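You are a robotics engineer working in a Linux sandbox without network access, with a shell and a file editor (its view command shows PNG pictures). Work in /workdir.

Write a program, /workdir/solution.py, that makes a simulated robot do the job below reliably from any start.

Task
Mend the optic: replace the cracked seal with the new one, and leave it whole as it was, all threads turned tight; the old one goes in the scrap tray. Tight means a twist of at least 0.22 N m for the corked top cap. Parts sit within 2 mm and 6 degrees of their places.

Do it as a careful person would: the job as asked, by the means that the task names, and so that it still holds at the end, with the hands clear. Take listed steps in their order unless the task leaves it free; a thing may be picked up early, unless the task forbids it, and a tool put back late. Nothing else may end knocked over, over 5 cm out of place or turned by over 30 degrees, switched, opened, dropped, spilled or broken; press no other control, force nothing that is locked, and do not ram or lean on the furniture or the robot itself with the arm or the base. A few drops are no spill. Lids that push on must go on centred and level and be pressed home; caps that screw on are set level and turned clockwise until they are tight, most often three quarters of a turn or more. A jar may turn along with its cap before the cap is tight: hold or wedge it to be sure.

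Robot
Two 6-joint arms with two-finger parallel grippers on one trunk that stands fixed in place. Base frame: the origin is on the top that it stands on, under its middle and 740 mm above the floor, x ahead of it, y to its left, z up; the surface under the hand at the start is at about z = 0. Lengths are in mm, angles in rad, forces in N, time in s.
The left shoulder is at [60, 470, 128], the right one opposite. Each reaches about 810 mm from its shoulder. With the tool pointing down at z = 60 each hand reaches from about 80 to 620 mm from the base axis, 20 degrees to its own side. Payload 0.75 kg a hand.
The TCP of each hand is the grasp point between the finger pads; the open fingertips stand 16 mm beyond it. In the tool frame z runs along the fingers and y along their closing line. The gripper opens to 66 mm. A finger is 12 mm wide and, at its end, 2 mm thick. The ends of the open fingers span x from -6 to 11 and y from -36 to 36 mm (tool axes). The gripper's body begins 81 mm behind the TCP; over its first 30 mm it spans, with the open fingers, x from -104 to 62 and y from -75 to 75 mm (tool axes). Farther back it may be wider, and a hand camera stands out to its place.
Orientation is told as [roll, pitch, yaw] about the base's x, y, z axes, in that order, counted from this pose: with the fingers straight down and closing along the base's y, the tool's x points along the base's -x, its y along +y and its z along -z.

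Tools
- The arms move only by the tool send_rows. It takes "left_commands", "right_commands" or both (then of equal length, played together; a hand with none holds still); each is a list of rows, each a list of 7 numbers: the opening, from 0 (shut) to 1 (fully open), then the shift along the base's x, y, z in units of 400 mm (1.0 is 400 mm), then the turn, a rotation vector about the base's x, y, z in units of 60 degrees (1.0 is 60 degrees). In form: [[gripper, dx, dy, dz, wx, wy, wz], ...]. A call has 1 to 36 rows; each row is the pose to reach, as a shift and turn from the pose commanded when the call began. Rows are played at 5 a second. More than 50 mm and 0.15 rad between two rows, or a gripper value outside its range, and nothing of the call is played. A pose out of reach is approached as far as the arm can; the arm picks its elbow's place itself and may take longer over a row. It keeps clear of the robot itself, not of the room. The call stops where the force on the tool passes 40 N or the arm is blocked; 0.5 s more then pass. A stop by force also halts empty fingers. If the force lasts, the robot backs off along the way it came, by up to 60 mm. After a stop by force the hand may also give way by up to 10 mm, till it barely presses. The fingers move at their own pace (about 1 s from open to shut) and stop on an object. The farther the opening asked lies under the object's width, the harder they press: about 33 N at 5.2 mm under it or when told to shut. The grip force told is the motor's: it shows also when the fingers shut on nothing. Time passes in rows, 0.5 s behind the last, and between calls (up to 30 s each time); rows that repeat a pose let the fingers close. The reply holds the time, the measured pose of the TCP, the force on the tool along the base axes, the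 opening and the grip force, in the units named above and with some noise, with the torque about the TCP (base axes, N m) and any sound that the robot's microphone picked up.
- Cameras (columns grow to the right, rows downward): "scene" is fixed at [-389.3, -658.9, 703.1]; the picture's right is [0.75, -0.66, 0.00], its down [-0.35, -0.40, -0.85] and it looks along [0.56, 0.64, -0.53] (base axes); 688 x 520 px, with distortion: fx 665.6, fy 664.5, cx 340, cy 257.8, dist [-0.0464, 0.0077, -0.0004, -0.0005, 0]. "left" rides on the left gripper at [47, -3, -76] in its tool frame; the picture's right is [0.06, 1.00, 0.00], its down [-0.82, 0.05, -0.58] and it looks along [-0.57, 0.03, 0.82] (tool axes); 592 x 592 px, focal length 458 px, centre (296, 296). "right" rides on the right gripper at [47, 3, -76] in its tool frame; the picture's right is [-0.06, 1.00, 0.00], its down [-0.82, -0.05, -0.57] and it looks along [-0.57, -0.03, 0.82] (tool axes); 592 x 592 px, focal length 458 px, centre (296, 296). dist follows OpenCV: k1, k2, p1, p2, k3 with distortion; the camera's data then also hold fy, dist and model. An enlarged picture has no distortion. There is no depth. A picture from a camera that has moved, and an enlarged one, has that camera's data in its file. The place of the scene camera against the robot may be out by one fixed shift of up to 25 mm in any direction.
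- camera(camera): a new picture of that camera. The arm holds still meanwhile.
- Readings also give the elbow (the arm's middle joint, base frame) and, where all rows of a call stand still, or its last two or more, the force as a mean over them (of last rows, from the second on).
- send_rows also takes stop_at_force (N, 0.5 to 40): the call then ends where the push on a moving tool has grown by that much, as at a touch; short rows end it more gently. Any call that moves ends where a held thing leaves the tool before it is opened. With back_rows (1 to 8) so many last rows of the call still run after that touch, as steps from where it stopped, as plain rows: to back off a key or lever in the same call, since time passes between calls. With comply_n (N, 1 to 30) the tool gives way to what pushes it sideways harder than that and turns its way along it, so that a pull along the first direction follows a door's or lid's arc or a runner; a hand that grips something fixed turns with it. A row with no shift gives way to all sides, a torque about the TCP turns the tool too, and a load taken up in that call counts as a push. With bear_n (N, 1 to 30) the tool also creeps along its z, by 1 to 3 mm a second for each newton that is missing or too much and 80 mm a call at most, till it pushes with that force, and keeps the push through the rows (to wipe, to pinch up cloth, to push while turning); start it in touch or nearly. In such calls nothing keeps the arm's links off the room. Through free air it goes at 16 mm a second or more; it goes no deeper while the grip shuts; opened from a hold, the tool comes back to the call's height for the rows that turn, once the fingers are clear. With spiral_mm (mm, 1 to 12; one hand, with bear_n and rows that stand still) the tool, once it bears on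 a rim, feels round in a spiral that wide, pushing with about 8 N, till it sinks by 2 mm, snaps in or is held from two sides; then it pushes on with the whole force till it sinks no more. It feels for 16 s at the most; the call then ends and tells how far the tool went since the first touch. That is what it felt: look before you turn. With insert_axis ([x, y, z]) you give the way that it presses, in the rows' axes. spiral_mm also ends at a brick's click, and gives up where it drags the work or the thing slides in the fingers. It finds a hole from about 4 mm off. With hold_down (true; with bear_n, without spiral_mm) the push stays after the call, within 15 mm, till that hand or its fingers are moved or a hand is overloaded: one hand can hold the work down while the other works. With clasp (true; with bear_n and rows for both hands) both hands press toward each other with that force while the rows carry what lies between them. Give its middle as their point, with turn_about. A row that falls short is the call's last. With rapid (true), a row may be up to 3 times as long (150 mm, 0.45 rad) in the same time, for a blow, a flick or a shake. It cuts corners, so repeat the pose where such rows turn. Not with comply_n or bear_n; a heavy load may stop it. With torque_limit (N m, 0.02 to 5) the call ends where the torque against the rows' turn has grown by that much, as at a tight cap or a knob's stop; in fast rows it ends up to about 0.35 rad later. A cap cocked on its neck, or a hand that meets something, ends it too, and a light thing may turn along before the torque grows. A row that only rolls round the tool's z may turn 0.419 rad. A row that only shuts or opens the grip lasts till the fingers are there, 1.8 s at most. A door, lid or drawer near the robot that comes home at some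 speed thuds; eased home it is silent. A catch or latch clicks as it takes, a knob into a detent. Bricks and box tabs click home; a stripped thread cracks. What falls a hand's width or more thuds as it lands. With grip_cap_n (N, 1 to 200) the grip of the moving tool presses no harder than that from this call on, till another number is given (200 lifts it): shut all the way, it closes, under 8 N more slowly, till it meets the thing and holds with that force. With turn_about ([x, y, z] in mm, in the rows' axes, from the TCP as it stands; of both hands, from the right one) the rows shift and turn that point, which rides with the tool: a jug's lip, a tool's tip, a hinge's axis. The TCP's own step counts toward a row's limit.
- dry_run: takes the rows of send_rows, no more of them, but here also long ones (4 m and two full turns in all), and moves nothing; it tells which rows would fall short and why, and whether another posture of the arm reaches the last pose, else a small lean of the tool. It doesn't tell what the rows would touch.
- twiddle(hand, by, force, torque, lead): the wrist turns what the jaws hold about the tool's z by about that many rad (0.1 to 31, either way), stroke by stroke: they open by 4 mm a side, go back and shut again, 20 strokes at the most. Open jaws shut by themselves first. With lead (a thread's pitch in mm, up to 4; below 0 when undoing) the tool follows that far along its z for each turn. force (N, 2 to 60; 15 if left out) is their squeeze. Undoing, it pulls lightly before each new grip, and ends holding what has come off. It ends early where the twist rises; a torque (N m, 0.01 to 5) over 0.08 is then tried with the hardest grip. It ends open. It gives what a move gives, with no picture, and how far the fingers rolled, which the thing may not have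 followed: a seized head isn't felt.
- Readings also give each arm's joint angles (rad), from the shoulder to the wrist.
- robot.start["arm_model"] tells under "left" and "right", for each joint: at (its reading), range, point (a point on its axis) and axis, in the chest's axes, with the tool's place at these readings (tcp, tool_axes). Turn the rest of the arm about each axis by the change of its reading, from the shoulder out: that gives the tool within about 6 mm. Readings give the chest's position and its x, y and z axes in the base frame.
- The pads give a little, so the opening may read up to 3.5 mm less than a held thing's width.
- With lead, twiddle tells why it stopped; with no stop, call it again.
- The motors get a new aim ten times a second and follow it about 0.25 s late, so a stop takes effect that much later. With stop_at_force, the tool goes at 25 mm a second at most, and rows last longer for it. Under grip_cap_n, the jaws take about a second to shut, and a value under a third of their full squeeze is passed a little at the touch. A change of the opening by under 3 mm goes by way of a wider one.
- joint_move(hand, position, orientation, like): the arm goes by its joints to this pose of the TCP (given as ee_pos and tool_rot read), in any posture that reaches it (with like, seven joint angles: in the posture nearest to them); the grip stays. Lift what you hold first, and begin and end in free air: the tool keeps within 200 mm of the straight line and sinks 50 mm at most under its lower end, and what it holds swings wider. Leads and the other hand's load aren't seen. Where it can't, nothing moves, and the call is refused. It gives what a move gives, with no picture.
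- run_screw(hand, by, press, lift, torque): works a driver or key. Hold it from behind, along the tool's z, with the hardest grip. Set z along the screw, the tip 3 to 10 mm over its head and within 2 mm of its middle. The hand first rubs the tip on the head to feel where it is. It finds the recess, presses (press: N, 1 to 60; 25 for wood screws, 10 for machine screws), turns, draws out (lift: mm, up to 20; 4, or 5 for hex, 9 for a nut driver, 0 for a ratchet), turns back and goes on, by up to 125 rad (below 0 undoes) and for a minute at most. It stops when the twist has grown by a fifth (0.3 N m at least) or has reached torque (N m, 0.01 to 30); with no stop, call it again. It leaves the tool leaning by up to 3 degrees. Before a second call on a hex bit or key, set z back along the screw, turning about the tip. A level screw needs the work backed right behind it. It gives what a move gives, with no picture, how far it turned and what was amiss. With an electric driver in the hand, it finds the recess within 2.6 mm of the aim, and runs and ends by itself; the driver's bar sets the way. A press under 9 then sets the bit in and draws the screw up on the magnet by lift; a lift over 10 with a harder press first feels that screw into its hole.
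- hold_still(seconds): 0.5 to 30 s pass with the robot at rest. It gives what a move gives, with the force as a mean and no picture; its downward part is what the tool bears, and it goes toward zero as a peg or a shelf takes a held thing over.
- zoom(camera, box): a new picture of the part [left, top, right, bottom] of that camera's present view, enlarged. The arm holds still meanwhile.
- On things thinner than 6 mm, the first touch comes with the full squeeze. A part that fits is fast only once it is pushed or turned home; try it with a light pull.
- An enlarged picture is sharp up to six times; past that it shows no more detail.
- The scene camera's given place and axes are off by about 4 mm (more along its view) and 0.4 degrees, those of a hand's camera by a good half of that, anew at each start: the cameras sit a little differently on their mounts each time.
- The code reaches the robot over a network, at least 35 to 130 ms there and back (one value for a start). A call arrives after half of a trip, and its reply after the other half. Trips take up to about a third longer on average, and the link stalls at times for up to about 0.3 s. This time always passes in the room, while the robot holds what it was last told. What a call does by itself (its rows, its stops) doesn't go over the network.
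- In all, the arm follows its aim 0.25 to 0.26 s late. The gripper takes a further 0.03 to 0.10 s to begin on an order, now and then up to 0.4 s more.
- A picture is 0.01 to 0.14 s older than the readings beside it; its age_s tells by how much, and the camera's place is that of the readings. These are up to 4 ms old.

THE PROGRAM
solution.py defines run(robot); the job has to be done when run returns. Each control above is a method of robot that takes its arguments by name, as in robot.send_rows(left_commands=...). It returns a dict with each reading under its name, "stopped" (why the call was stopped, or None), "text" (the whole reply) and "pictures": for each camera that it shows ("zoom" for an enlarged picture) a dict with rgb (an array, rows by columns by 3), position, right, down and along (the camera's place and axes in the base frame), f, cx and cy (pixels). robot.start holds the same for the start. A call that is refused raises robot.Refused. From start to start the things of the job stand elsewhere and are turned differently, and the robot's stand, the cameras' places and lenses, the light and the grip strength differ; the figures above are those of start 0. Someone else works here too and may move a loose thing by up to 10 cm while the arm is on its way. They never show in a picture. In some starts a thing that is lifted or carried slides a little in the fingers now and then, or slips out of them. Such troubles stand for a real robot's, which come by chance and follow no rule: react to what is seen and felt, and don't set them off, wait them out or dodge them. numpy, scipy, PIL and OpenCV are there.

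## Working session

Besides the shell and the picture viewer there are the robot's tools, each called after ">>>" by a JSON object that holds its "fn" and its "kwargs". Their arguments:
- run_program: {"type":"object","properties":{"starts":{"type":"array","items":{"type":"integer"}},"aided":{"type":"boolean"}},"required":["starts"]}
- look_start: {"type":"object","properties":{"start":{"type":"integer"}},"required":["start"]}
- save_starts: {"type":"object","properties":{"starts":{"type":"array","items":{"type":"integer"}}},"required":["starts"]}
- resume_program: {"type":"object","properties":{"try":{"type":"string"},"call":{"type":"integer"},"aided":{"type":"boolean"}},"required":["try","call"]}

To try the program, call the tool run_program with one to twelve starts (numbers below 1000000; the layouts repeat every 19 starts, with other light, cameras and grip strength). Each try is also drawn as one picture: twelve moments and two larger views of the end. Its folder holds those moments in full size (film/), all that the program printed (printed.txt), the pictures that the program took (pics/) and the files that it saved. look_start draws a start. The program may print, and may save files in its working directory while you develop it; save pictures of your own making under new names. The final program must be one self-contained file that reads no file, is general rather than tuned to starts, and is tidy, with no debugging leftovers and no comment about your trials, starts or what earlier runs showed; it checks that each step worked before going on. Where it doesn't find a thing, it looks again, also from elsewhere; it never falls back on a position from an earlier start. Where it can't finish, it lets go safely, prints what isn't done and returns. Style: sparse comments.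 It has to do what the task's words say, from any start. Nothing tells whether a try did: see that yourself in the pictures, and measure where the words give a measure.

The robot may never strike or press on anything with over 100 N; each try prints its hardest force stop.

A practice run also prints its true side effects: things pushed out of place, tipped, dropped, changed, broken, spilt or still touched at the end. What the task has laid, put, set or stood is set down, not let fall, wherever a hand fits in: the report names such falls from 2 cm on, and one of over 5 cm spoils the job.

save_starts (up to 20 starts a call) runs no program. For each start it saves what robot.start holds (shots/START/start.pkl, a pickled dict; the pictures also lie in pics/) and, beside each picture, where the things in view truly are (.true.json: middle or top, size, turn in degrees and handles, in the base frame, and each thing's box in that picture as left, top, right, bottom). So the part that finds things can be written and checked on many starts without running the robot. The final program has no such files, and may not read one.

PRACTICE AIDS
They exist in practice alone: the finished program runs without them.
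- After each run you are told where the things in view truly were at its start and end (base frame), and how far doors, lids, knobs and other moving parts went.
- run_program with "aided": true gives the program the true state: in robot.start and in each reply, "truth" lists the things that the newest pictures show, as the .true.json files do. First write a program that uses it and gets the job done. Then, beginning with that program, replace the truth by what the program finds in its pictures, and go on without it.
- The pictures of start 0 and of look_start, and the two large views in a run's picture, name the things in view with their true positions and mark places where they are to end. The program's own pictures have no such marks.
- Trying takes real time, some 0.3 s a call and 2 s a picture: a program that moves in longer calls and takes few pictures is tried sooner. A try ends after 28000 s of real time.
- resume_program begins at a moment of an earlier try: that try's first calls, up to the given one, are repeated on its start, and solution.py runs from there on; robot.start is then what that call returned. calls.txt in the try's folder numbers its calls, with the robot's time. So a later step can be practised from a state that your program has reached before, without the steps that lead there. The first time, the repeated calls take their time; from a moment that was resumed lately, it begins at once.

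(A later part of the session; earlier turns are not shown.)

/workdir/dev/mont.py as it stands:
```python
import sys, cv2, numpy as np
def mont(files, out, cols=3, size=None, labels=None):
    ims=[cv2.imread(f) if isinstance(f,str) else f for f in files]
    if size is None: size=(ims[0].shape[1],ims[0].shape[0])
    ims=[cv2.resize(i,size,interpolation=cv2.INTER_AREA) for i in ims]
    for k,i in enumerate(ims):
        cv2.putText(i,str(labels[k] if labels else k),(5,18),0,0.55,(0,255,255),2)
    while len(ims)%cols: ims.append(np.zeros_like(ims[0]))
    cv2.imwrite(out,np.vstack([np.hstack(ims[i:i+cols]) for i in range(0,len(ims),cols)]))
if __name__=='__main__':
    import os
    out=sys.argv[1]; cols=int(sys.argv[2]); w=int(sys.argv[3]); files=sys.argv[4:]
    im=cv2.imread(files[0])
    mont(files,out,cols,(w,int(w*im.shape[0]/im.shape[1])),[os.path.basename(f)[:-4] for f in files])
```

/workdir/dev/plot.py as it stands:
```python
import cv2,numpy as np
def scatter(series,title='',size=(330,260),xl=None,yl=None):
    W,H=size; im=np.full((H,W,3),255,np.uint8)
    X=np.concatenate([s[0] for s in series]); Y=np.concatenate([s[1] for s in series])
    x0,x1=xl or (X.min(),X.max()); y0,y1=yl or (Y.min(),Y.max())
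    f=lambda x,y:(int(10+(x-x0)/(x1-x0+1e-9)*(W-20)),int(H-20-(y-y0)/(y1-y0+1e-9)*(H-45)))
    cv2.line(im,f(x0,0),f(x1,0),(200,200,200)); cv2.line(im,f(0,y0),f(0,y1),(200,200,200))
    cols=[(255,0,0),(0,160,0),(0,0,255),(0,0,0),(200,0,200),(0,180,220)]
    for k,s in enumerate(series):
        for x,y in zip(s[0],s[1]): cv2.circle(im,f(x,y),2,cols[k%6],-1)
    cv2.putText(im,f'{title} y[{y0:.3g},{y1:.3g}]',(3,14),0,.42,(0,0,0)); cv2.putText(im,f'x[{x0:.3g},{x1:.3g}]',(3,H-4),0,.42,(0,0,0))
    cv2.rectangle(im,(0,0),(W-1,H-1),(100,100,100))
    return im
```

>>> {"fn": "run_program", "kwargs": {"starts": [15], "aided": true}}

```text
start 15: the program crashed; ended at 28 s after 18 calls; force stops 0; side effects: leak cap is still touched; picture: runs/011_start15/film.png
truly, at the start (base frame, mm): seal middle [175.0, 134.0, 6.0], turned -33.0 degrees; sight tube middle [140.0, 10.0, 99.0], turned -90.0 degrees; corked top cap middle [140.0, 10.0, 140.0], turned -90.0 degrees; cracked seal middle [140.0, 10.0, 76.0], turned -90.0 degrees; scrap tray top [120.0, 260.0, 4.0], turned -86.0 degrees; scrap tray middle [120.0, 260.0, 14.0], turned -86.0 degrees
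truly, at the end (base frame, mm): seal middle [175.0, 134.0, 6.0], turned -33.0 degrees; sight tube middle [140.0, 10.0, 99.0], turned -90.0 degrees; corked top cap middle [140.0, 10.0, 141.0], turned 90.0 degrees; cracked seal middle [140.0, 10.0, 76.0], turned -90.0 degrees; scrap tray top [120.0, 260.0, 4.0], turned -86.0 degrees; scrap tray middle [120.0, 260.0, 14.0], turned -86.0 degrees; leaflet middle [425.0, -113.0, 133.0], turned -109.0 degrees
goto right [ 200. -300.  330.] [2.84] 
goto right [110.  10. 220.] [5.9  2.98] 
calib right 0.87 [-4.75  2.65  4.59] [0.51 1.37 2.81]
goto left [200. 300. 330.] [2.15] 
goto right [144.75   7.35 180.41] [2.86 1.17] 
calib right 0.76 [-5.45  3.33  3.84] [0.4  0.82 2.77]
goto right [145.45   6.67 132.16] [2.07 3.02 3.46 3.35 2.8  1.77] 
Traceback (most recent call last):
  File "solution.py", line 183, in run
    r=a.roll(-np.pi,-.7); say(a,r,'roll')
                          ~~~^^^^^^^^^^^^
  File "solution.py", line 164, in say
    print(tag,a.T[:3,3],np.degrees(rpy(a.T[:3,:3])),'w',a.width,r[a.name+'_finger_force'],'F',a.force,a.moment,'lead',np.round(a.lead()*1000),extra,tr(r))
                                                                                                                                                    ~~^^^
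  File "solution.py", line 161, in tr
    return [(t['name'][:8],t['centre'],t['yaw'],t['tilt']) for t in r.get('truth','time',[]) if t['name'] in names]
                                                                    ~~~~~^^^^^^^^^^^^^^^^^^^
TypeError: get expected at most 2 arguments, got 3
```

```bash
cd /workdir; R=$(ls -d runs/* | tail -1); cat $R/printed.txt | cut -c1-220;  python3 dev/mont.py dev/m.png 4 400 $(ls $R/pics/*zoom.png | tail -n 7) $(ls $R/pics/*right.png | tail -n 1); tail -3 $R/calls.txt
```

```text
goto right [ 200. -300.  330.] [2.84] 
goto right [110.  10. 220.] [5.9  2.98] 
calib right 0.87 [-4.75  2.65  4.59] [0.51 1.37 2.81]
goto left [200. 300. 330.] [2.15] 
goto right [144.75   7.35 180.41] [2.86 1.17] 
calib right 0.76 [-5.45  3.33  3.84] [0.4  0.82 2.77]
goto right [145.45   6.67 132.16] [2.07 3.02 3.46 3.35 2.8  1.77] 
Traceback (most recent call last):
  File "solution.py", line 183, in run
    r=a.roll(-np.pi,-.7); say(a,r,'roll')
                          ~~~^^^^^^^^^^^^
  File "solution.py", line 164, in say
    print(tag,a.T[:3,3],np.degrees(rpy(a.T[:3,:3])),'w',a.width,r[a.name+'_finger_force'],'F',a.force,a.moment,'lead',np.round(a.lead()*1000),extra,tr(r))
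                                                                                                                                                    ~~^^^
  File "solution.py", line 161, in tr
    return [(t['name'][:8],t['centre'],t['yaw'],t['tilt']) for t in r.get('truth','time',[]) if t['name'] in names]
                                                                    ~~~~~^^^^^^^^^^^^^^^^^^^
TypeError: get expected at most 2 arguments, got 3
16 20.9 s send_rows
17 22.7 s send_rows
18 27.8 s send_rowsls: cannot access 'runs/011_start15/pics/*zoom.png': No such file or directory
```

View /workdir/dev/m.png

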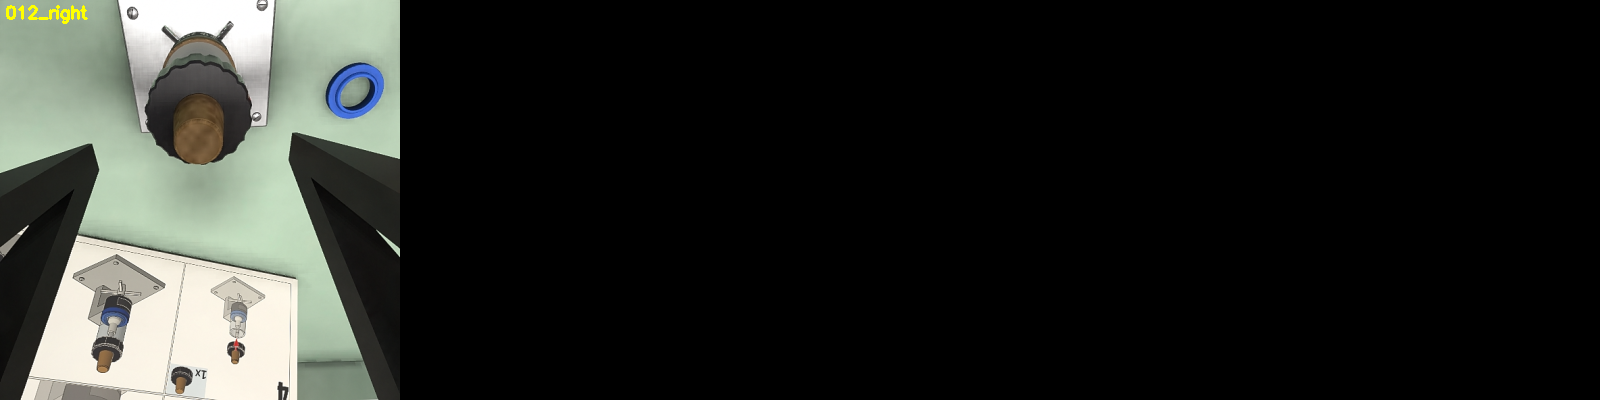

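```bash
cd /workdir; ls dev runs; cat dev/lib1.py; cat dev/x1.py; cat dev/e6.py
```

```text
dev:
a1.py
a2.py
a3.py
a4.py
a5.py
ba.py
e1.py
e2.py
e3.py
e4.py
e5.py
e6.py
e7.py
kin.py
lib0.py
lib1.py
m.png
m1.png
m2.png
mont.py
plot.py
vis0.py
x1.py

runs:
002_start16
003_start12
004_start0
004_start1
004_start14
004_start2
004_start5
004_start7
005_start12
006_start1
006_start12
007_start15
007_start18
008_start15
009_start15
010_start15
011_start15
import pickle
np.set_printoptions(precision=2, suppress=True, linewidth=170)
R0=np.diag([-1.,1,-1]); K=[0,1,3,4,5,6]
def rotm(rpy): return Rot.from_euler('xyz',rpy).as_matrix()@R0
def rpy(R): return Rot.from_matrix(R@R0).as_euler('xyz')
def down(p,yaw=0.): return pose(rotm([0,0,yaw]),p)
def diff(A,B): return np.r_[A[:3,3]-B[:3,3],lg(A[:3,:3]@B[:3,:3].T)]
def shifted(T,d): return pose(rv(d[3:])@T[:3,:3],T[:3,3]+d[:3])
LOG=[]
class Arm:
    def __init__(s,robot,name):
        s.robot=robot; s.name=name; m=robot.start['arm_model'][name]
        s.at=np.array(m['at'])[K]; s.pt=np.array(m['point'])[K]+[0,0,128]; s.ax=unit(np.array(m['axis'])[K])
        s.home=pose(Rot.from_matrix(np.array(m['tool_axes']).T).as_matrix(),np.array(m['tcp'])+[0,0,128])
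        s.grip=1.; s.read(robot.start); s.cmd=s.fk(s.q+s.band(s.q).mean(0)*.6)[0]
    def fk(s,q):
        R=np.eye(3); t=np.zeros(3); A=[];P=[]
        for i in range(6):
            A.append(R@s.ax[i]); P.append(R@s.pt[i]+t)
            Ri=rv(s.ax[i]*(q[i]-s.at[i])); t=t+R@(s.pt[i]-Ri@s.pt[i]); R=R@Ri
        T=pose(R,t)@s.home
        return T,np.vstack([np.cross(A,T[:3,3]-np.array(P)).T,np.array(A).T])
    def ik(s,T,q):
        q=np.array(q,float)
        for i in range(30):
            T1,J=s.fk(q); d=np.linalg.solve(J,diff(T,T1)); q+=d/max(1,np.abs(d).max()/.3)
            if np.abs(d).max()<1e-5: break
        return q
    def read(s,r):
        n=s.name; s.last=r
        s.T=pose(rotm(r[n+'_tool_rot']),r[n+'_ee_pos']); s.q=s.ik(s.T,np.array(r[n+'_joint angles'])[K])
        s.width=r[n+'_width']; s.force=np.array(r[n+'_wrist_force']); s.moment=np.array(r[n+'_moment']); return r
    def band(s,q):
        r=np.hypot(*(s.fk(q)[0][:2,3]-s.pt[0,:2]))
        return np.array([[-3.5,2-r/12,-15,-3,-4.5,-3.5],[3.5,2,3,3,4.5,3.5]])/1000
    def send(s,ds,**kw):
        rows=[[float(x) for x in (s.grip,*d[:3]/400,*d[3:]/(np.pi/3))] for d in ds]
        r=s.read(s.robot.send_rows(**{s.name+'_commands':rows},**kw))
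        s.cmd=shifted(s.cmd,ds[-1])
        if r['stopped'] or 'bear_n' in kw: s.cmd=s.fk(s.q+s.band(s.q).mean(0))[0]
        return r
    def lead(s): return s.ik(s.cmd,s.q)-s.q
    def move(s,goal,step=25,free=True,**kw):
        d=diff(goal,s.T); n=int(np.ceil(max(1,np.linalg.norm(d[:3])/step,np.linalg.norm(d[3:])/.1)))
        q0=q=s.q; e=s.lead(); ds=[]
        for k in range(1,n+1):
            q1=s.ik(shifted(s.T,d*k/n),q); dq=q1-q; q=q1; lo,hi=s.band(q)
            way=np.sign(dq); want=(lo+hi)/2+way*(hi-lo)/2*np.clip(.5+np.abs(q-q0)/.03,0,1)
            e+=way*np.maximum(0,(want-e)*way)*np.clip((np.abs(q-q0)-.001)/.001,0,1)*np.clip(np.abs(dq)/.0005,0,1)
            e=np.clip(e,lo-.006,hi+.006)
            ds.append(diff(s.fk(q+e)[0],s.cmd))
        r=s.send(ds,**kw)
        if free and not r['stopped']:
            e=s.lead(); slid=(np.abs(s.q-q0)>.03)&(np.abs(dq)>.002)&(dq*(s.q-q0)>0)
            e[slid]+=.5*(np.where(dq>0,hi,lo)-e)[slid]
            s.cmd=s.fk(s.q+e)[0]
        return r
    def goto(s,goal,tol=1.,tries=6,**kw):
        es=[]
        for i in range(tries):
            r=s.move(goal,**kw); d=diff(goal,s.T); es.append(np.linalg.norm(d[:3]))
            if r['stopped'] or (es[-1]<tol and np.linalg.norm(d[3:])<.01*tol): break
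        print('goto',s.name,goal[:3,3],np.array(es),r['stopped'] or '')
        return r
    def roll(s,angle,dz=0.,step=.14,**kw):
        z=s.cmd[:3,2]; n=int(np.ceil(abs(angle)/step))
        return s.send([np.r_[z*dz,z*angle]*k/n for k in range(1,n+1)],**kw)
    def jaws(s,g,**kw):
        s.grip=g; return s.send([np.zeros(6)]*2,**kw)
    def look(s,tag=None,box=None):
        if box is None: r=s.robot.camera(camera=s.name); pic=r['pictures'][s.name]
        else: r=s.robot.zoom(camera=s.name,box=box); pic=r['pictures']['zoom']
        LOG.append(dict(tag=tag,arm=s.name,T=s.T,q=s.q,width=s.width,pic=pic,truth=r.get('truth'),force=s.force))
        return View(pic)
def save(robot): pickle.dump((robot.start['arm_model'],LOG),open('log.pkl','wb'))
def tr(r,names=('corked top cap','sight tube','cracked seal','seal')):
    return [(t['name'][:8],t['centre'],t['yaw'],t['tilt']) for t in r.get('truth','time',[]) if t['name'] in names]
def say(a,r,tag=''):
    extra={k:v for k,v in r.items() if not k.startswith(('left_','right_','chest','truth','time','pictures','text','left j','right j'))}
    print(tag,a.T[:3,3],np.degrees(rpy(a.T[:3,:3])),'w',a.width,r[a.name+'_finger_force'],'F',a.force,a.moment,'lead',np.round(a.lead()*1000),extra,tr(r))
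def calib(a,O,model,corr):
    v=a.look(); Hc=inv(a.T)@v.T
    T,sc,sd,_=fit(v,inv(shifted(a.T,corr)@Hc)@O,model,pivot=(0,0,100),reaches=(40,30,20,12,8,5,3,3))
    d=diff(O@inv(T)@inv(Hc),a.T); print('calib',a.name,'%.2f'%sc,d[:3],np.degrees(d[3:])); return d
def side(a,p,yaw,pitch):
    R=rv([0,0,yaw])@rv([0,-pitch,0])@R0
    a.cmd=pose(R,p)
    return a.read(a.robot.joint_move(hand=a.name,position=[float(x) for x in p],orientation=[float(x) for x in rpy(R)]))
def run(robot):
    a=Arm(robot,'right'); b=Arm(robot,'left')
    o=np.array([140,10,0]); O=pose(np.eye(3),o)
    a.goto(down([200,-300,330]),4); a.goto(down(o+[-30,0,220]),3)
    c=calib(a,O,whole,np.zeros(6))
    b.goto(down([200,300,330]),4); side(b,o+[0,210,120],-np.pi/2,.8); b.look('side')
    a.goto(shifted(down(o+[0,0,185]),-c),1.5); c=calib(a,O,whole,c)
    for i in range(12):
        a.goto(shifted(down(o+[0,0,136+i*.7],-np.pi/2),-c),1.5,step=10)
        r=a.jaws(0,grip_cap_n=25)
        r=a.roll(-np.pi,-.7); say(a,r,'roll')
        if i>4:
            z=a.T[2,3]
            r=a.move(shifted(a.T,np.array([0,0,5.,0,0,0])),step=2,free=False); say(a,r,'pull')
            b.look('tw',[220,200,380,400])
            if a.T[2,3]>z+3.5: break
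        r=a.jaws(1)
    r=a.move(shifted(a.T,np.array([0,0,12.,0,0,0])),step=4,free=False); say(a,r,'pull'); b.look('tw',[220,200,380,400]); a.look('capup')
    save(robot)
```

```bash
cd /workdir; cat dev/vis0.py; cat dev/mont.py
```

```text
import numpy as np, cv2
from scipy.spatial.transform import Rotation as Rot
def rv(v): return Rot.from_rotvec(v).as_matrix()
def lg(R): return Rot.from_matrix(R).as_rotvec()
def unit(v): return v/np.linalg.norm(v,axis=-1,keepdims=True)
def pose(R=np.eye(3),p=(0,0,0)):
    T=np.eye(4); T[:3,:3]=R; T[:3,3]=p; return T
inv=np.linalg.inv
def xf(T,P): return np.asarray(P,float)@T[:3,:3].T+T[:3,3]
class View:
    def __init__(s,pic):
        s.T=pose(Rot.from_matrix(np.array([pic['right'],pic['down'],pic['along']]).T).as_matrix(),pic['position'])
        s.f=pic['f']; s.c=np.array([pic['cx'],pic['cy']])-0.5
        s.rgb=pic['rgb']
        a=np.log(cv2.GaussianBlur(s.rgb.astype(np.float32),(0,0),0.7)+8)
        s.F=np.dstack([a.mean(2),a[...,1]-(a[...,0]+a[...,2])/2,a[...,0]-a[...,2]])
    def px(s,Pc): return s.f*Pc[...,:2]/Pc[...,2:]+s.c
DARK=(2.,0,0); METAL=(0,10.,0); BROWN=(0,0,-3.); BLUE=(0,0,3.)
def ring(r,z,w,C,side=0,n=48):
    a=np.arange(n)*2*np.pi/n; N=np.c_[np.cos(a),np.sin(a),0*a]; P=N*r+[0,0,z]
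    T=np.c_[-N[:,1],N[:,0],0*a]
    face=np.sum(unit((C-P)[:,:2])*N[:,:2],1)
    k=face*side>=0
    return np.c_[P,T,N,np.tile(w,(n,1))][k]
def flanks(r0,z0,r1,z1,w,C,n=6):
    k=(r0+(r1-r0)*(C[2]-z0)/(z1-z0))/np.hypot(*C[:2]); out=[np.zeros((0,12))]
    if abs(k)<1:
        t=(np.arange(n)[:,None]+.5)/n
        for sg in (-1,1):
            a=np.arctan2(C[1],C[0])+sg*np.arccos(k); N=np.array([np.cos(a),np.sin(a),0])
            out.append(line(N*r0+[0,0,z0],N*r1+[0,0,z1],N,w,n))
    return np.vstack(out)
def line(a,b,N,w,n):
    a,b=np.array(a,float),np.array(b,float); t=(np.arange(n)[:,None]+.5)/n
    return np.c_[a+t*(b-a),np.tile(np.r_[unit(b-a),N,w],(n,1))]
def outline(r0,z0,r1,z1,w,C,n=48):
    return np.vstack([ring(r0,z0,w,C,1,n),ring(r1,z1,w,C,-1,n),flanks(r0,z0,r1,z1,w,C)])
def plate(C,x0=-39.2,x1=59.2,y=54.2,z=6):
    return np.vstack([line([x0,-y+3,z],[x0,y-3,z],[-1,0,0],METAL,30),line([x1,-y+3,z],[x1,y-3,z],[1,0,0],METAL,30),
      line([x0+3,y,z],[x1-3,y,z],[0,1,0],METAL,30),line([x0+3,-y,z],[x1-3,-y,z],[0,-1,0],METAL,30)])
def hidden(P,C,solids):
    h=np.zeros(len(P),bool)
    for x,y,r,z0,z1 in solids:
        for z in np.linspace(z0,z1,6):
            t=(z-P[:,2])/(C[2]-P[:,2]); Q=P+t[:,None]*(C-P)
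            h|=(z>P[:,2]+.5)&(t<1)&(np.hypot(Q[:,0]-x,Q[:,1]-y)<r)
    return h
def search(v,T,E,reach):
    P=xf(T,E[:,:3]); u=v.px(P); t=unit(v.px(P+E[:,3:6]@T[:3,:3].T*.01)-u); n=np.c_[-t[:,1],t[:,0]]
    n*=np.sign(np.sum(n*(v.px(P+E[:,6:9]@T[:3,:3].T*.01)-u),1))[:,None]
    s=np.arange(-reach-1,reach+1.01,.5)
    prof=0
    for o in (-1.5,0,1.5):
        q=(u[:,None]+o*t[:,None]+s[None,:,None]*n[:,None]).astype(np.float32)
        prof=prof+np.einsum('ijk,ik->ij',cv2.remap(v.F,q[...,0],q[...,1],cv2.INTER_LINEAR,borderMode=cv2.BORDER_REPLICATE),E[:,9:])/3
    g=prof[:,4:]-prof[:,:-4]; s=s[2:-2]
    i=np.clip(np.argmax(np.minimum(g,1.5)*np.exp(-.5*(s/reach)**2)+.05*g,1),1,len(s)-2); r=np.arange(len(E))
    for _ in range(3): i=np.clip(i+np.where(g[r,i+1]>g[r,i],1,np.where(g[r,i-1]>g[r,i],-1,0)),1,len(s)-2)
    a,b,c=g[r,i-1],g[r,i],g[r,i+1]
    d=s[i]+.5*np.clip(.5*(a-c)/np.minimum(a-2*b+c,-1e-6),-1,1)
    H,W=v.F.shape[:2]
    ok=(u[:,0]>3)&(u[:,0]<W-4)&(u[:,1]>3)&(u[:,1]<H-4)&(P[:,2]>0)
    return P,u,n,d,np.clip(b/.4,0,1)**2*ok,ok
def fit(v,T,model,sig=(20,20,20,.1,.1,.1),pivot=(0,0,0),reaches=(30,20,12,8,5,3,3),dbg=None):
    T0=T.copy(); x=np.zeros(6); pv=np.array(pivot,float)
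    for reach in reaches:
        E=model(inv(T)[:3,3]); P,u,n,d,w,ok=search(v,T,E,reach); tgt=u+n*d[:,None]
        for it in range(4):
            P=xf(T,E[:,:3]); e=np.sum((tgt-v.px(P))*n,1)
            gp=np.c_[n*v.f/P[:,2:],-np.sum(n*P[:,:2],1)*v.f/P[:,2]**2]@T0[:3,:3]
            J=np.c_[gp,np.cross(xf(inv(T0),P)-pv-x[:3],gp)]
            ww=w/(1+(e/(max(.7,reach/(2+2*it))))**2)**1.5
            A=J.T@(J*ww[:,None])+np.diag(4/np.square(sig))
            x+=np.linalg.solve(A,J.T@(ww*e)-4*x/np.square(sig))
            R=rv(x[3:]); T=T0@pose(R,x[:3]+pv-R@pv)
    good=(np.abs(e)<1.5)&(w>.3)
    if dbg is not None:
        k=2; im=cv2.resize(v.rgb[...,::-1].copy(),None,fx=k,fy=k,interpolation=cv2.INTER_CUBIC)
        for a,g_ in zip(v.px(P)[ok],good[ok]): cv2.circle(im,tuple(int(z) for z in ((a+.5)*k-.5)*16),20,(0,255,0) if g_ else (0,0,255),-1,cv2.LINE_AA,4)
        dbg.append(im)
    return T,good.sum()/max(1,ok.sum()),np.sqrt(np.diag(inv(A)))*2,(E,e,good)
def whole(C):
    E=np.vstack([plate(C),outline(22.2,120,22.2,136,DARK,C),outline(10.5,136,8.8,160,BROWN,C),ring(20,46,DARK,C,1),ring(20.5,70,BROWN,C,1)])
    return E[~hidden(E[:,:3],C,[(0,0,19.8,46,120),(0,0,21,120,136),(0,0,8.5,136,160),(44,0,15,6,60),(28,0,14,48,60)])]
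import sys, cv2, numpy as np
def mont(files, out, cols=3, size=None, labels=None):
    ims=[cv2.imread(f) if isinstance(f,str) else f for f in files]
    if size is None: size=(ims[0].shape[1],ims[0].shape[0])
    ims=[cv2.resize(i,size,interpolation=cv2.INTER_AREA) for i in ims]
    for k,i in enumerate(ims):
        cv2.putText(i,str(labels[k] if labels else k),(5,18),0,0.55,(0,255,255),2)
    while len(ims)%cols: ims.append(np.zeros_like(ims[0]))
    cv2.imwrite(out,np.vstack([np.hstack(ims[i:i+cols]) for i in range(0,len(ims),cols)]))
if __name__=='__main__':
    import os
    out=sys.argv[1]; cols=int(sys.argv[2]); w=int(sys.argv[3]); files=sys.argv[4:]
    im=cv2.imread(files[0])
    mont(files,out,cols,(w,int(w*im.shape[0]/im.shape[1])),[os.path.basename(f)[:-4] for f in files])
```

```bash
cd /workdir; cat dev/e7.py | head -50; echo ------; cat dev/ba.py | head -60; echo -----; cat dev/a5.py | head -40; ls -la dev; ls start0/pics; cat start0/pics/000_scene.true.json 2>/dev/null | head -50
```

```text
def run(robot):
    a=Arm(robot,'right'); rec=[]
    a.goto(down([200,-200,300]),4)
    a.read(robot.joint_move(hand='right',position=[140,-80,200],orientation=[0,0,0]))
    c=a.ik(down([140,-80,200]),a.q)
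    def step(dc,tag,n=1):
        nonlocal c
        C=a.fk(c)[0]; r=a.send([diff(a.fk(c+dc*(k+1)/n)[0],C) for k in range(n)]); c=c+dc
        rec.append((tag,c.copy(),a.q.copy(),r['time']))
    for j,N,st in ((0,10,1),(1,20,1.5),(2,14,1.5),(4,10,1.5),(3,8,1.5)):
        for sg in [1]*N+[-1]*2*N+[1]*N:
            step(np.eye(6)[j]*sg*st/1000,j)
    pickle.dump(rec,open('rec.pkl','wb'))
------
import json, numpy as np
from scipy.optimize import least_squares
np.set_printoptions(precision=2, suppress=True)
def cam(f):
    c=json.load(open(f)); return {k:np.array(v) for k,v in c.items()}
def proj(c,P,dt=0):
    d=np.array(P)-c['position']-dt; z=d@c['along']
    return np.array([c['cx']+c['f']*(d@c['right'])/z, c['cy']+c['f']*(d@c['down'])/z])
# s: screw (sx,sy), c: top corner, k: cork top, b: bottom corner, t: bracket top corner
D={0:((140,-40),[('s',-1,1,211,309),('s',1,-1,478,329),('s',-1,-1,342,410),('c',-1,1,184,313),('c',1,-1,507,336),('c',-1,-1,341,435),('b',-1,-1,341,446),('k',0,0,323,44),('t',1,-1,430,196),('t',1,1,395,177)]),
2:((140,-40),[('s',1,1,252,202),('s',1,-1,446,197),('s',-1,1,255,369),('s',-1,-1,453,364),('c',1,1,232,185),('c',1,-1,466,180),('c',-1,1,235,388),('c',-1,-1,475,383),('k',0,0,355,200),('t',1,1,324,160),('t',1,-1,376,159)]),
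5:((140,60),[('s',1,1,161,325),('s',-1,-1,428,322),('s',-1,1,287,423),('k',0,0,326,69),('c',1,1,132,328),('c',-1,-1,457,325),('c',-1,1,288,449),('b',-1,1,288,459),('t',1,1,213,205),('t',1,-1,248,180)]),
14:((140,-40),[('s',-1,1,241,312),('s',1,-1,501,264),('s',-1,-1,413,410),('k',0,0,358,185),('c',-1,1,215,319),('c',1,-1,529,259),('c',1,1,327,148),('c',-1,-1,422,436),('t',1,-1,441,184),('t',1,1,397,162)])}
C={s:cam(f'runs/004_start{s}/pics/001_zoom.json') for s in D}
def res(x):
    out=[]
    sx0,sx1,sy,sz,cx0,cx1,cy,cz,tx,ty,tz=x[:11]
    for i,(s,(o,pts)) in enumerate(D.items()):
        dt=x[11+3*i:14+3*i]
        for k,a,b,u,v in pts:
            P={'s':[sx1 if a>0 else sx0,b*sy,sz],'c':[cx1 if a>0 else cx0,b*cy,cz],'b':[cx1 if a>0 else cx0,b*cy,0],'k':[0,0,160],'t':[tx,b*ty,tz]}[k]
            out+=list(proj(C[s],np.array(P)+[*o,0],dt)-[u,v])
        out+=list(dt/15)
    return np.array(out)
r=least_squares(res,[-45,45,45,7,-55,55,55,6,55,10,60]+[0]*12)
print(r.x[:11], r.x[11:].reshape(-1,3), np.std(r.fun))
-----
import pickle,sys,glob; sys.path.insert(0,'dev')
import numpy as np
from plot import *
rec=pickle.load(open(sorted(glob.glob('runs/*/rec.pkl'))[-1],'rb'))
t=np.array([r[0] for r in rec]); c=np.array([r[1] for r in rec])*1000; q=np.array([r[2] for r in rec])*1000
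im=[];im2=[]
for j in (0,1,2,4,3):
    k=t==j; c0=c[k,j][0]
    im.append(scatter([(np.arange(k.sum()),c[k,j]-c0),(np.arange(k.sum()),q[k,j]-c0)],f'j{j}',(400,400)))
    im2.append(scatter([(np.arange(len(t)),q[:,j]-c[:,j])],f'j{j} q-c all',(400,400)))
cv2.imwrite('dev/m.png',np.vstack([np.hstack(im),np.hstack(im2)]))
total 7288
drwxr-xr-x 2 agent agent    4096 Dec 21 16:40 .
drwxr-xr-x 7 agent agent    4096 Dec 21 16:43 ..
-rw-r--r-- 1 agent agent     419 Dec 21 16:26 a1.py
-rw-r--r-- 1 agent agent     734 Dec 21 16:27 a2.py
-rw-r--r-- 1 agent agent    1537 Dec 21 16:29 a3.py
-rw-r--r-- 1 agent agent    1336 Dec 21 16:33 a4.py
-rw-r--r-- 1 agent agent     583 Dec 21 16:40 a5.py
-rw-r--r-- 1 agent agent    1905 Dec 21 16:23 ba.py
-rw-r--r-- 1 agent agent     840 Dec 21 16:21 e1.py
-rw-r--r-- 1 agent agent     518 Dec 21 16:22 e2.py
-rw-r--r-- 1 agent agent    1009 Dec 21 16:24 e3.py
-rw-r--r-- 1 agent agent     870 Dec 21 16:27 e4.py
-rw-r--r-- 1 agent agent     798 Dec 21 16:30 e5.py
-rw-r--r-- 1 agent agent     927 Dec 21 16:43 e6.py
-rw-r--r-- 1 agent agent     596 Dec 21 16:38 e7.py
-rw-r--r-- 1 agent agent    1119 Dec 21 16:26 kin.py
-rw-r--r-- 1 agent agent    1765 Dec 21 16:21 lib0.py
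-rw-r--r-- 1 agent agent    4015 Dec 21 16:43 lib1.py
-rw-r--r-- 1 agent agent  206229 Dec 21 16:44 m.png
-rw-r--r-- 1 agent agent 3581768 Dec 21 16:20 m1.png
-rw-r--r-- 1 agent agent 3572243 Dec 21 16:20 m2.png
-rw-r--r-- 1 agent agent     797 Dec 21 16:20 mont.py
-rw-r--r-- 1 agent agent     846 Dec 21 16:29 plot.py
-rw-r--r-- 1 agent agent    4706 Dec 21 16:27 vis0.py
-rw-r--r-- 1 agent agent     966 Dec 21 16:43 x1.py
000_left.json
000_left.png
000_right.json
000_right.png
000_scene.json
000_scene.png
```

View /workdir/start0/pics/000_scene.png

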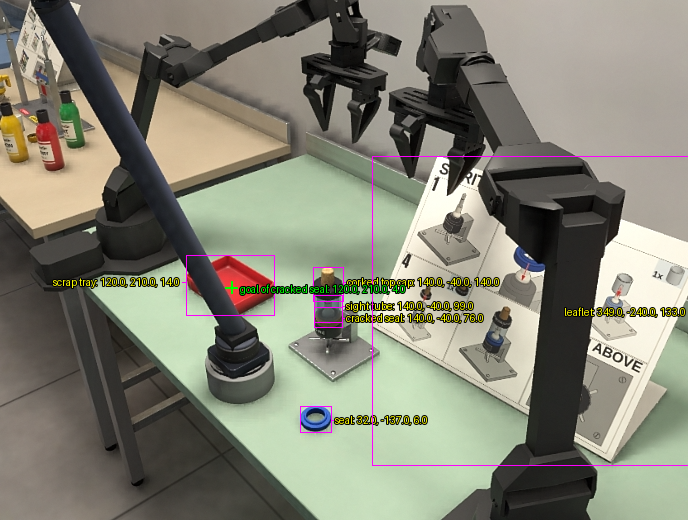

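```bash
cd /workdir; sed -i "s/r.get('truth','time',\[\])/r.get('truth',[])/" dev/x1.py; cat dev/vis0.py dev/lib1.py dev/x1.py dev/e6.py > solution.py; cat shots/0/pics/*scene.true.json | python3 -c "
import json,sys
d=json.load(sys.stdin)
print(json.dumps(d)[:3000])"
```

```text
{"time_s": 0.0, "things": [{"name": "seal", "centre": [32.0, -137.0, 6.0], "size": [43.0, 41.0, 11.0], "yaw": -40.0, "tilt": 0, "foot_top_z": [0.0, 11.0], "box": [300, 406, 331, 432]}, {"name": "sight tube", "centre": [140.0, -40.0, 99.0], "size": [40.0, 40.0, 42.0], "yaw": -90.0, "tilt": 0, "foot_top_z": [78.0, 120.0], "box": [314, 295, 342, 322]}, {"name": "corked top cap", "centre": [140.0, -40.0, 140.0], "size": [45.0, 45.0, 40.0], "yaw": -90.0, "tilt": 0, "foot_top_z": [120.0, 160.0], "box": [313, 267, 343, 301]}, {"name": "cracked seal", "centre": [140.0, -40.0, 76.0], "size": [43.0, 41.0, 11.0], "yaw": -90.0, "tilt": 0, "foot_top_z": [70.0, 81.0], "box": [314, 307, 342, 327]}, {"name": "scrap tray", "top": [120.0, 210.0, 4.0], "size": [124.0, 84.0], "yaw": -86.0}, {"name": "leaflet", "centre": [349.0, -240.0, 133.0], "size": [420.0, 193.0, 265.0], "yaw": -85.0, "tilt": 0, "foot_top_z": [0.0, 265.0], "box": [372, 156, 693, 465]}, {"name": "scrap tray", "centre": [120.0, 210.0, 14.0], "size": [140.0, 100.0, 28.0], "yaw": -86.0, "tilt": 0, "foot_top_z": [0.0, 28.0], "box": [186, 255, 274, 315]}]}
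```

>>> {"fn": "run_program", "kwargs": {"starts": [15], "aided": true}}

```text
start 15: the program crashed; ended at 102 s after 52 calls; force stops 0; side effects: none; picture: runs/012_start15/film.png
truly, at the start (base frame, mm): seal middle [175.0, 134.0, 6.0], turned -33.0 degrees; sight tube middle [140.0, 10.0, 99.0], turned -90.0 degrees; corked top cap middle [140.0, 10.0, 140.0], turned -90.0 degrees; cracked seal middle [140.0, 10.0, 76.0], turned -90.0 degrees; scrap tray top [120.0, 260.0, 4.0], turned -86.0 degrees; scrap tray middle [120.0, 260.0, 14.0], turned -86.0 degrees
truly, at the end (base frame, mm): seal middle [175.0, 134.0, 6.0], turned -33.0 degrees; sight tube middle [139.0, 9.0, 99.0], turned -61.0 degrees; corked top cap middle [140.0, 10.0, 142.0], turned -92.0 degrees; cracked seal middle [140.0, 10.0, 76.0], turned -79.0 degrees; scrap tray middle [120.0, 260.0, 14.0], turned -86.0 degrees; leaflet middle [425.0, -113.0, 133.0], turned -109.0 degrees
139.0, 9.0, 99.0], -82.0, 0), ('corked t', [140.0, 10.0, 141.0], -91.0, 0), ('cracked ', [140.0, 10.0, 76.0], -88.0, 0)]
goto right [145.43   6.82 133.1 ] [4.4  3.03 3.62 3.43 3.31 3.35] 
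roll [142.   10.8 130.6] [-0.11 -0.92 86.97] w 40.3 22.5 F [  0.9   7.3 -11.8] [ 0.24  0.05 -0.05] lead [ -0. -43.  -5.  -7.  22. -10.] {'stopped': None} [('seal', [175.0, 134.0, 6.0], -33.0, 0), ('sight tu', [140.0, 11.0, 99.0], -71.0, 1), ('corked t', [140.0, 10.0, 142.0], 88.0, 0), ('cracked ', [140.0, 11.0, 76.0], -83.0, 1)]
goto right [145.43   6.82 133.8 ] [2.16 4.4  5.11 5.55 2.05 1.34] 
roll [142.2  11.3 132.9] [ 0.11 -0.97 87.2 ] w 40.4 22.6 F [ -1.8   2.9 -12.2] [ 0.27 -0.09 -0.05] lead [ -3. -43.  -7. -12.  25.  -2.] {'stopped': None} [('seal', [175.0, 134.0, 6.0], -33.0, 0), ('sight tu', [139.0, 9.0, 99.0], -61.0, 1), ('corked t', [140.0, 10.0, 142.0], -92.0, 0), ('cracked ', [139.0, 10.0, 76.0], -79.0, 0)]
goto right [145.43   6.82 134.5 ] [4.92 5.08 5.43 4.45 4.56 4.55] 
roll [141.9   9.9 130.5] [   1.38   -0.52 -104.11] w 41.3 22.9 F [0.9 8.8 0. ] [-0.14  0.28 -0.05] lead [ -21.  -60.   19.   17.   -9. 2922.] {'stopped': None, 'right hand out of reach, approached as far as the arm can': 'row 1 (row 1: joint 6 at its end (1 is at the shoulder); short by 2.0 mm and 0.14 rad)'} [('seal', [175.0, 134.0, 6.0], -33.0, 0), ('sight tu', [139.0, 9.0, 99.0], -61.0, 0), ('corked t', [140.0, 10.0, 142.0], -92.0, 0), ('cracked ', [140.0, 10.0, 76.0], -79.0, 0)]
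Traceback (most recent call last):
  File "solution.py", line 181, in run
    a.goto(shifted(down(o+[0,0,136+i*.7],-np.pi/2),-c),1.5,step=10)
    ~~~~~~^^^^^^^^^^^^^^^^^^^^^^^^^^^^^^^^^^^^^^^^^^^^^^^^^^^^^^^^^
  File "solution.py", line 145, in goto
    r=s.move(goal,**kw); d=diff(goal,s.T); es.append(np.linalg.norm(d[:3]))
  File "solution.py", line 136, in move
    r=s.send(ds,**kw)
  File "solution.py", line 122, in send
    r=s.read(s.robot.send_rows(**{s.name+'_commands':rows},**kw))
             ~~~~~~~~~~~~~~~~~^^^^^^^^^^^^^^^^^^^^^^^^^^^^^^^^^^
Refused: row 1 steps farther than a row can; nothing moved
```

```bash
cd /workdir; cut -c1-330 runs/012_start15/printed.txt | head -30; cat runs/012_start15/calls.txt | head -8; python3 -c "
import pickle
s=pickle.load(open('shots/0/start.pkl','rb'))
print(s.keys()); print(s['arm_model']['right']); print(s['pictures']['scene'].keys()); print(s['text'])"
```

```text
goto right [ 200. -300.  330.] [2.74] 
goto right [110.  10. 220.] [6.5  4.15 3.42 1.08] 
calib right 0.81 [-4.86  2.59  4.09] [0.46 1.27 2.84]
goto left [200. 300. 330.] [1.54] 
goto right [144.86   7.41 180.91] [1.38] 
calib right 0.78 [-5.43  3.18  4.3 ] [0.41 0.84 2.74]
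goto right [145.43   6.82 131.7 ] [2.61 7.84 4.91 2.5  3.4  2.89] 
roll [142.3  13.1 130.6] [ 0.11 -1.49 86.92] w 40.5 22.6 F [ 1.1 20.9 -1.1] [ 0.24  0.08 -0.03] lead [ -2. -44.  -5. -14.  40.  -1.] {'stopped': None} [('seal', [175.0, 134.0, 6.0], -33.0, 0), ('sight tu', [140.0, 10.0, 99.0], -89.0, 0), ('corked t', [140.0, 10.0, 141.0], 91.0, 0), ('cracked ', [140.0, 10.0, 76.0], -90.0, 0)]
goto right [145.43   6.82 132.4 ] [1.02] 
roll [142.2  10.8 132.5] [-0.29  0.   86.63] w 40.3 22.7 F [-0.7  8.3  9.9] [-0.41 -0.07 -0.06] lead [ -5. -15.  -1.  -9.   6.  -8.] {'stopped': None} [('seal', [175.0, 134.0, 6.0], -33.0, 0), ('sight tu', [139.0, 9.0, 99.0], -82.0, 0), ('corked t', [140.0, 10.0, 141.0], -91.0, 0), ('cracked ', [140.0, 10.0, 76.0], -88.0, 0)]
goto right [145.43   6.82 133.1 ] [4.4  3.03 3.62 3.43 3.31 3.35] 
roll [142.   10.8 130.6] [-0.11 -0.92 86.97] w 40.3 22.5 F [  0.9   7.3 -11.8] [ 0.24  0.05 -0.05] lead [ -0. -43.  -5.  -7.  22. -10.] {'stopped': None} [('seal', [175.0, 134.0, 6.0], -33.0, 0), ('sight tu', [140.0, 11.0, 99.0], -71.0, 1), ('corked t', [140.0, 10.0, 142.0], 88.0, 0), ('cracked ', [140.0, 11.0, 76.0], -83.0, 1)]
goto right [145.43   6.82 133.8 ] [2.16 4.4  5.11 5.55 2.05 1.34] 
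roll [142.2  11.3 132.9] [ 0.11 -0.97 87.2 ] w 40.4 22.6 F [ -1.8   2.9 -12.2] [ 0.27 -0.09 -0.05] lead [ -3. -43.  -7. -12.  25.  -2.] {'stopped': None} [('seal', [175.0, 134.0, 6.0], -33.0, 0), ('sight tu', [139.0, 9.0, 99.0], -61.0, 1), ('corked t', [140.0, 10.0, 142.0], -92.0, 0), ('cracked ', [139.0, 10.0, 76.0], -79.0, 0)]
goto right [145.43   6.82 134.5 ] [4.92 5.08 5.43 4.45 4.56 4.55] 
roll [141.9   9.9 130.5] [   1.38   -0.52 -104.11] w 41.3 22.9 F [0.9 8.8 0. ] [-0.14  0.28 -0.05] lead [ -21.  -60.   19.   17.   -9. 2922.] {'stopped': None, 'right hand out of reach, approached as far as the arm can': 'row 1 (row 1: joint 6 at its end (1 is at the shoulder); short by 2.0 mm and 0.14 rad)'} [('seal', [175.0, 1
Traceback (most recent call last):
  File "solution.py", line 181, in run
    a.goto(shifted(down(o+[0,0,136+i*.7],-np.pi/2),-c),1.5,step=10)
    ~~~~~~^^^^^^^^^^^^^^^^^^^^^^^^^^^^^^^^^^^^^^^^^^^^^^^^^^^^^^^^^
  File "solution.py", line 145, in goto
    r=s.move(goal,**kw); d=diff(goal,s.T); es.append(np.linalg.norm(d[:3]))
  File "solution.py", line 136, in move
    r=s.send(ds,**kw)
  File "solution.py", line 122, in send
    r=s.read(s.robot.send_rows(**{s.name+'_commands':rows},**kw))
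1 2.2 s send_rows
2 5.7 s send_rows
3 6.6 s send_rows
4 7.3 s send_rows
5 8.1 s send_rows
6 8.2 s camera
7 9.9 s send_rows
8 12.3 s joint_move
dict_keys(['stopped', 'text', 'time', 'left_ee_pos', 'left_tool_rot', 'left_wrist_force', 'left_moment', 'left_width', 'left_finger_force', 'left_joint angles', 'left_elbow', 'right_ee_pos', 'right_tool_rot', 'right_wrist_force', 'right_moment', 'right_width', 'right_finger_force', 'right_joint angles', 'right_elbow', 'chest position', 'chest axes', 'pictures', 'arm_model'])
{'at': [1.03952, 0.15638, 0.0, 1.09327, 0.0, 1.90468, 1.03847], 'range': [[-3.05433, 3.05433], [-1.81514, 1.22173], [0.0, 0.0], [0.03491, 3.10669], [-3.05433, 3.05433], [-1.8326, 2.19911], [-3.05433, 3.05433]], 'point': [[60.0, -470.0, -48.0], [60.0, -470.0, 0.0], [60.0, -470.0, 0.0], [113.5, -379.0, 287.1], [209.6, -215.4, 350.2], [257.7, -133.6, 381.8], [257.0, -134.7, 277.0]], 'axis': [[0.0, 0.0, 1.0], [-0.8622, 0.5066, 0.0], [0.0, 0.0, 0.0], [-0.8622, 0.5066, 0.0], [0.4808, 0.8181, 0.3156], [-0.8622, 0.5067, 0.0], [-0.0065, -0.0111, -0.9999]], 'slides': [False, False, False, False, False, False, False], 'tcp': [256.5, -135.8, 182.0], 'tool_axes': [[-1.0, -0.0001, 0.0057], [-0.0002, 0.9999, -0.0111], [-0.0057, -0.0111, -0.9999]]}
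dict_keys(['position', 'right', 'down', 'along', 'f', 'cx', 'cy', 'fy', 'dist', 'model', 'age_s', 'rgb'])
time: 0.0
left_ee_pos: [277.6, 85.5, 310.3]
left_tool_rot: [0.01, 0.005, 0.0]
left_wrist_force: [0.1, -0.2, -0.3]
left_moment: [-0.02, 0.0, -0.01]
left_width: 66.1
left_finger_force: 0.1
left_joint angles: [1.056, 0.408, 0.0, 0.714, 0.0, 2.032, 1.054]
left_elbow: [146.4, 322.6, 377.4]
right_ee_pos: [256.6, -135.9, 309.8]
right_tool_rot: [-0.011, 0.005, 0.0]
right_wrist_force: [0.5, -0.9, 0.5]
right_moment: [0.02, -0.01, 0.03]
right_width: 65.9
right_finger_force: 0.0
right_joint angles: [1.04, 0.157, 0.0, 1.093, 0.0, 1.904, 1.038]
right_elbow: [111.4, -375.3, 412.7]
chest position: [-0.1, 0.0, 128.0]
chest axes: [[1.0, 0.0, 0.0], [0.0, 1.0, 0.0], [0.0, 0.0, 1.0]]
```

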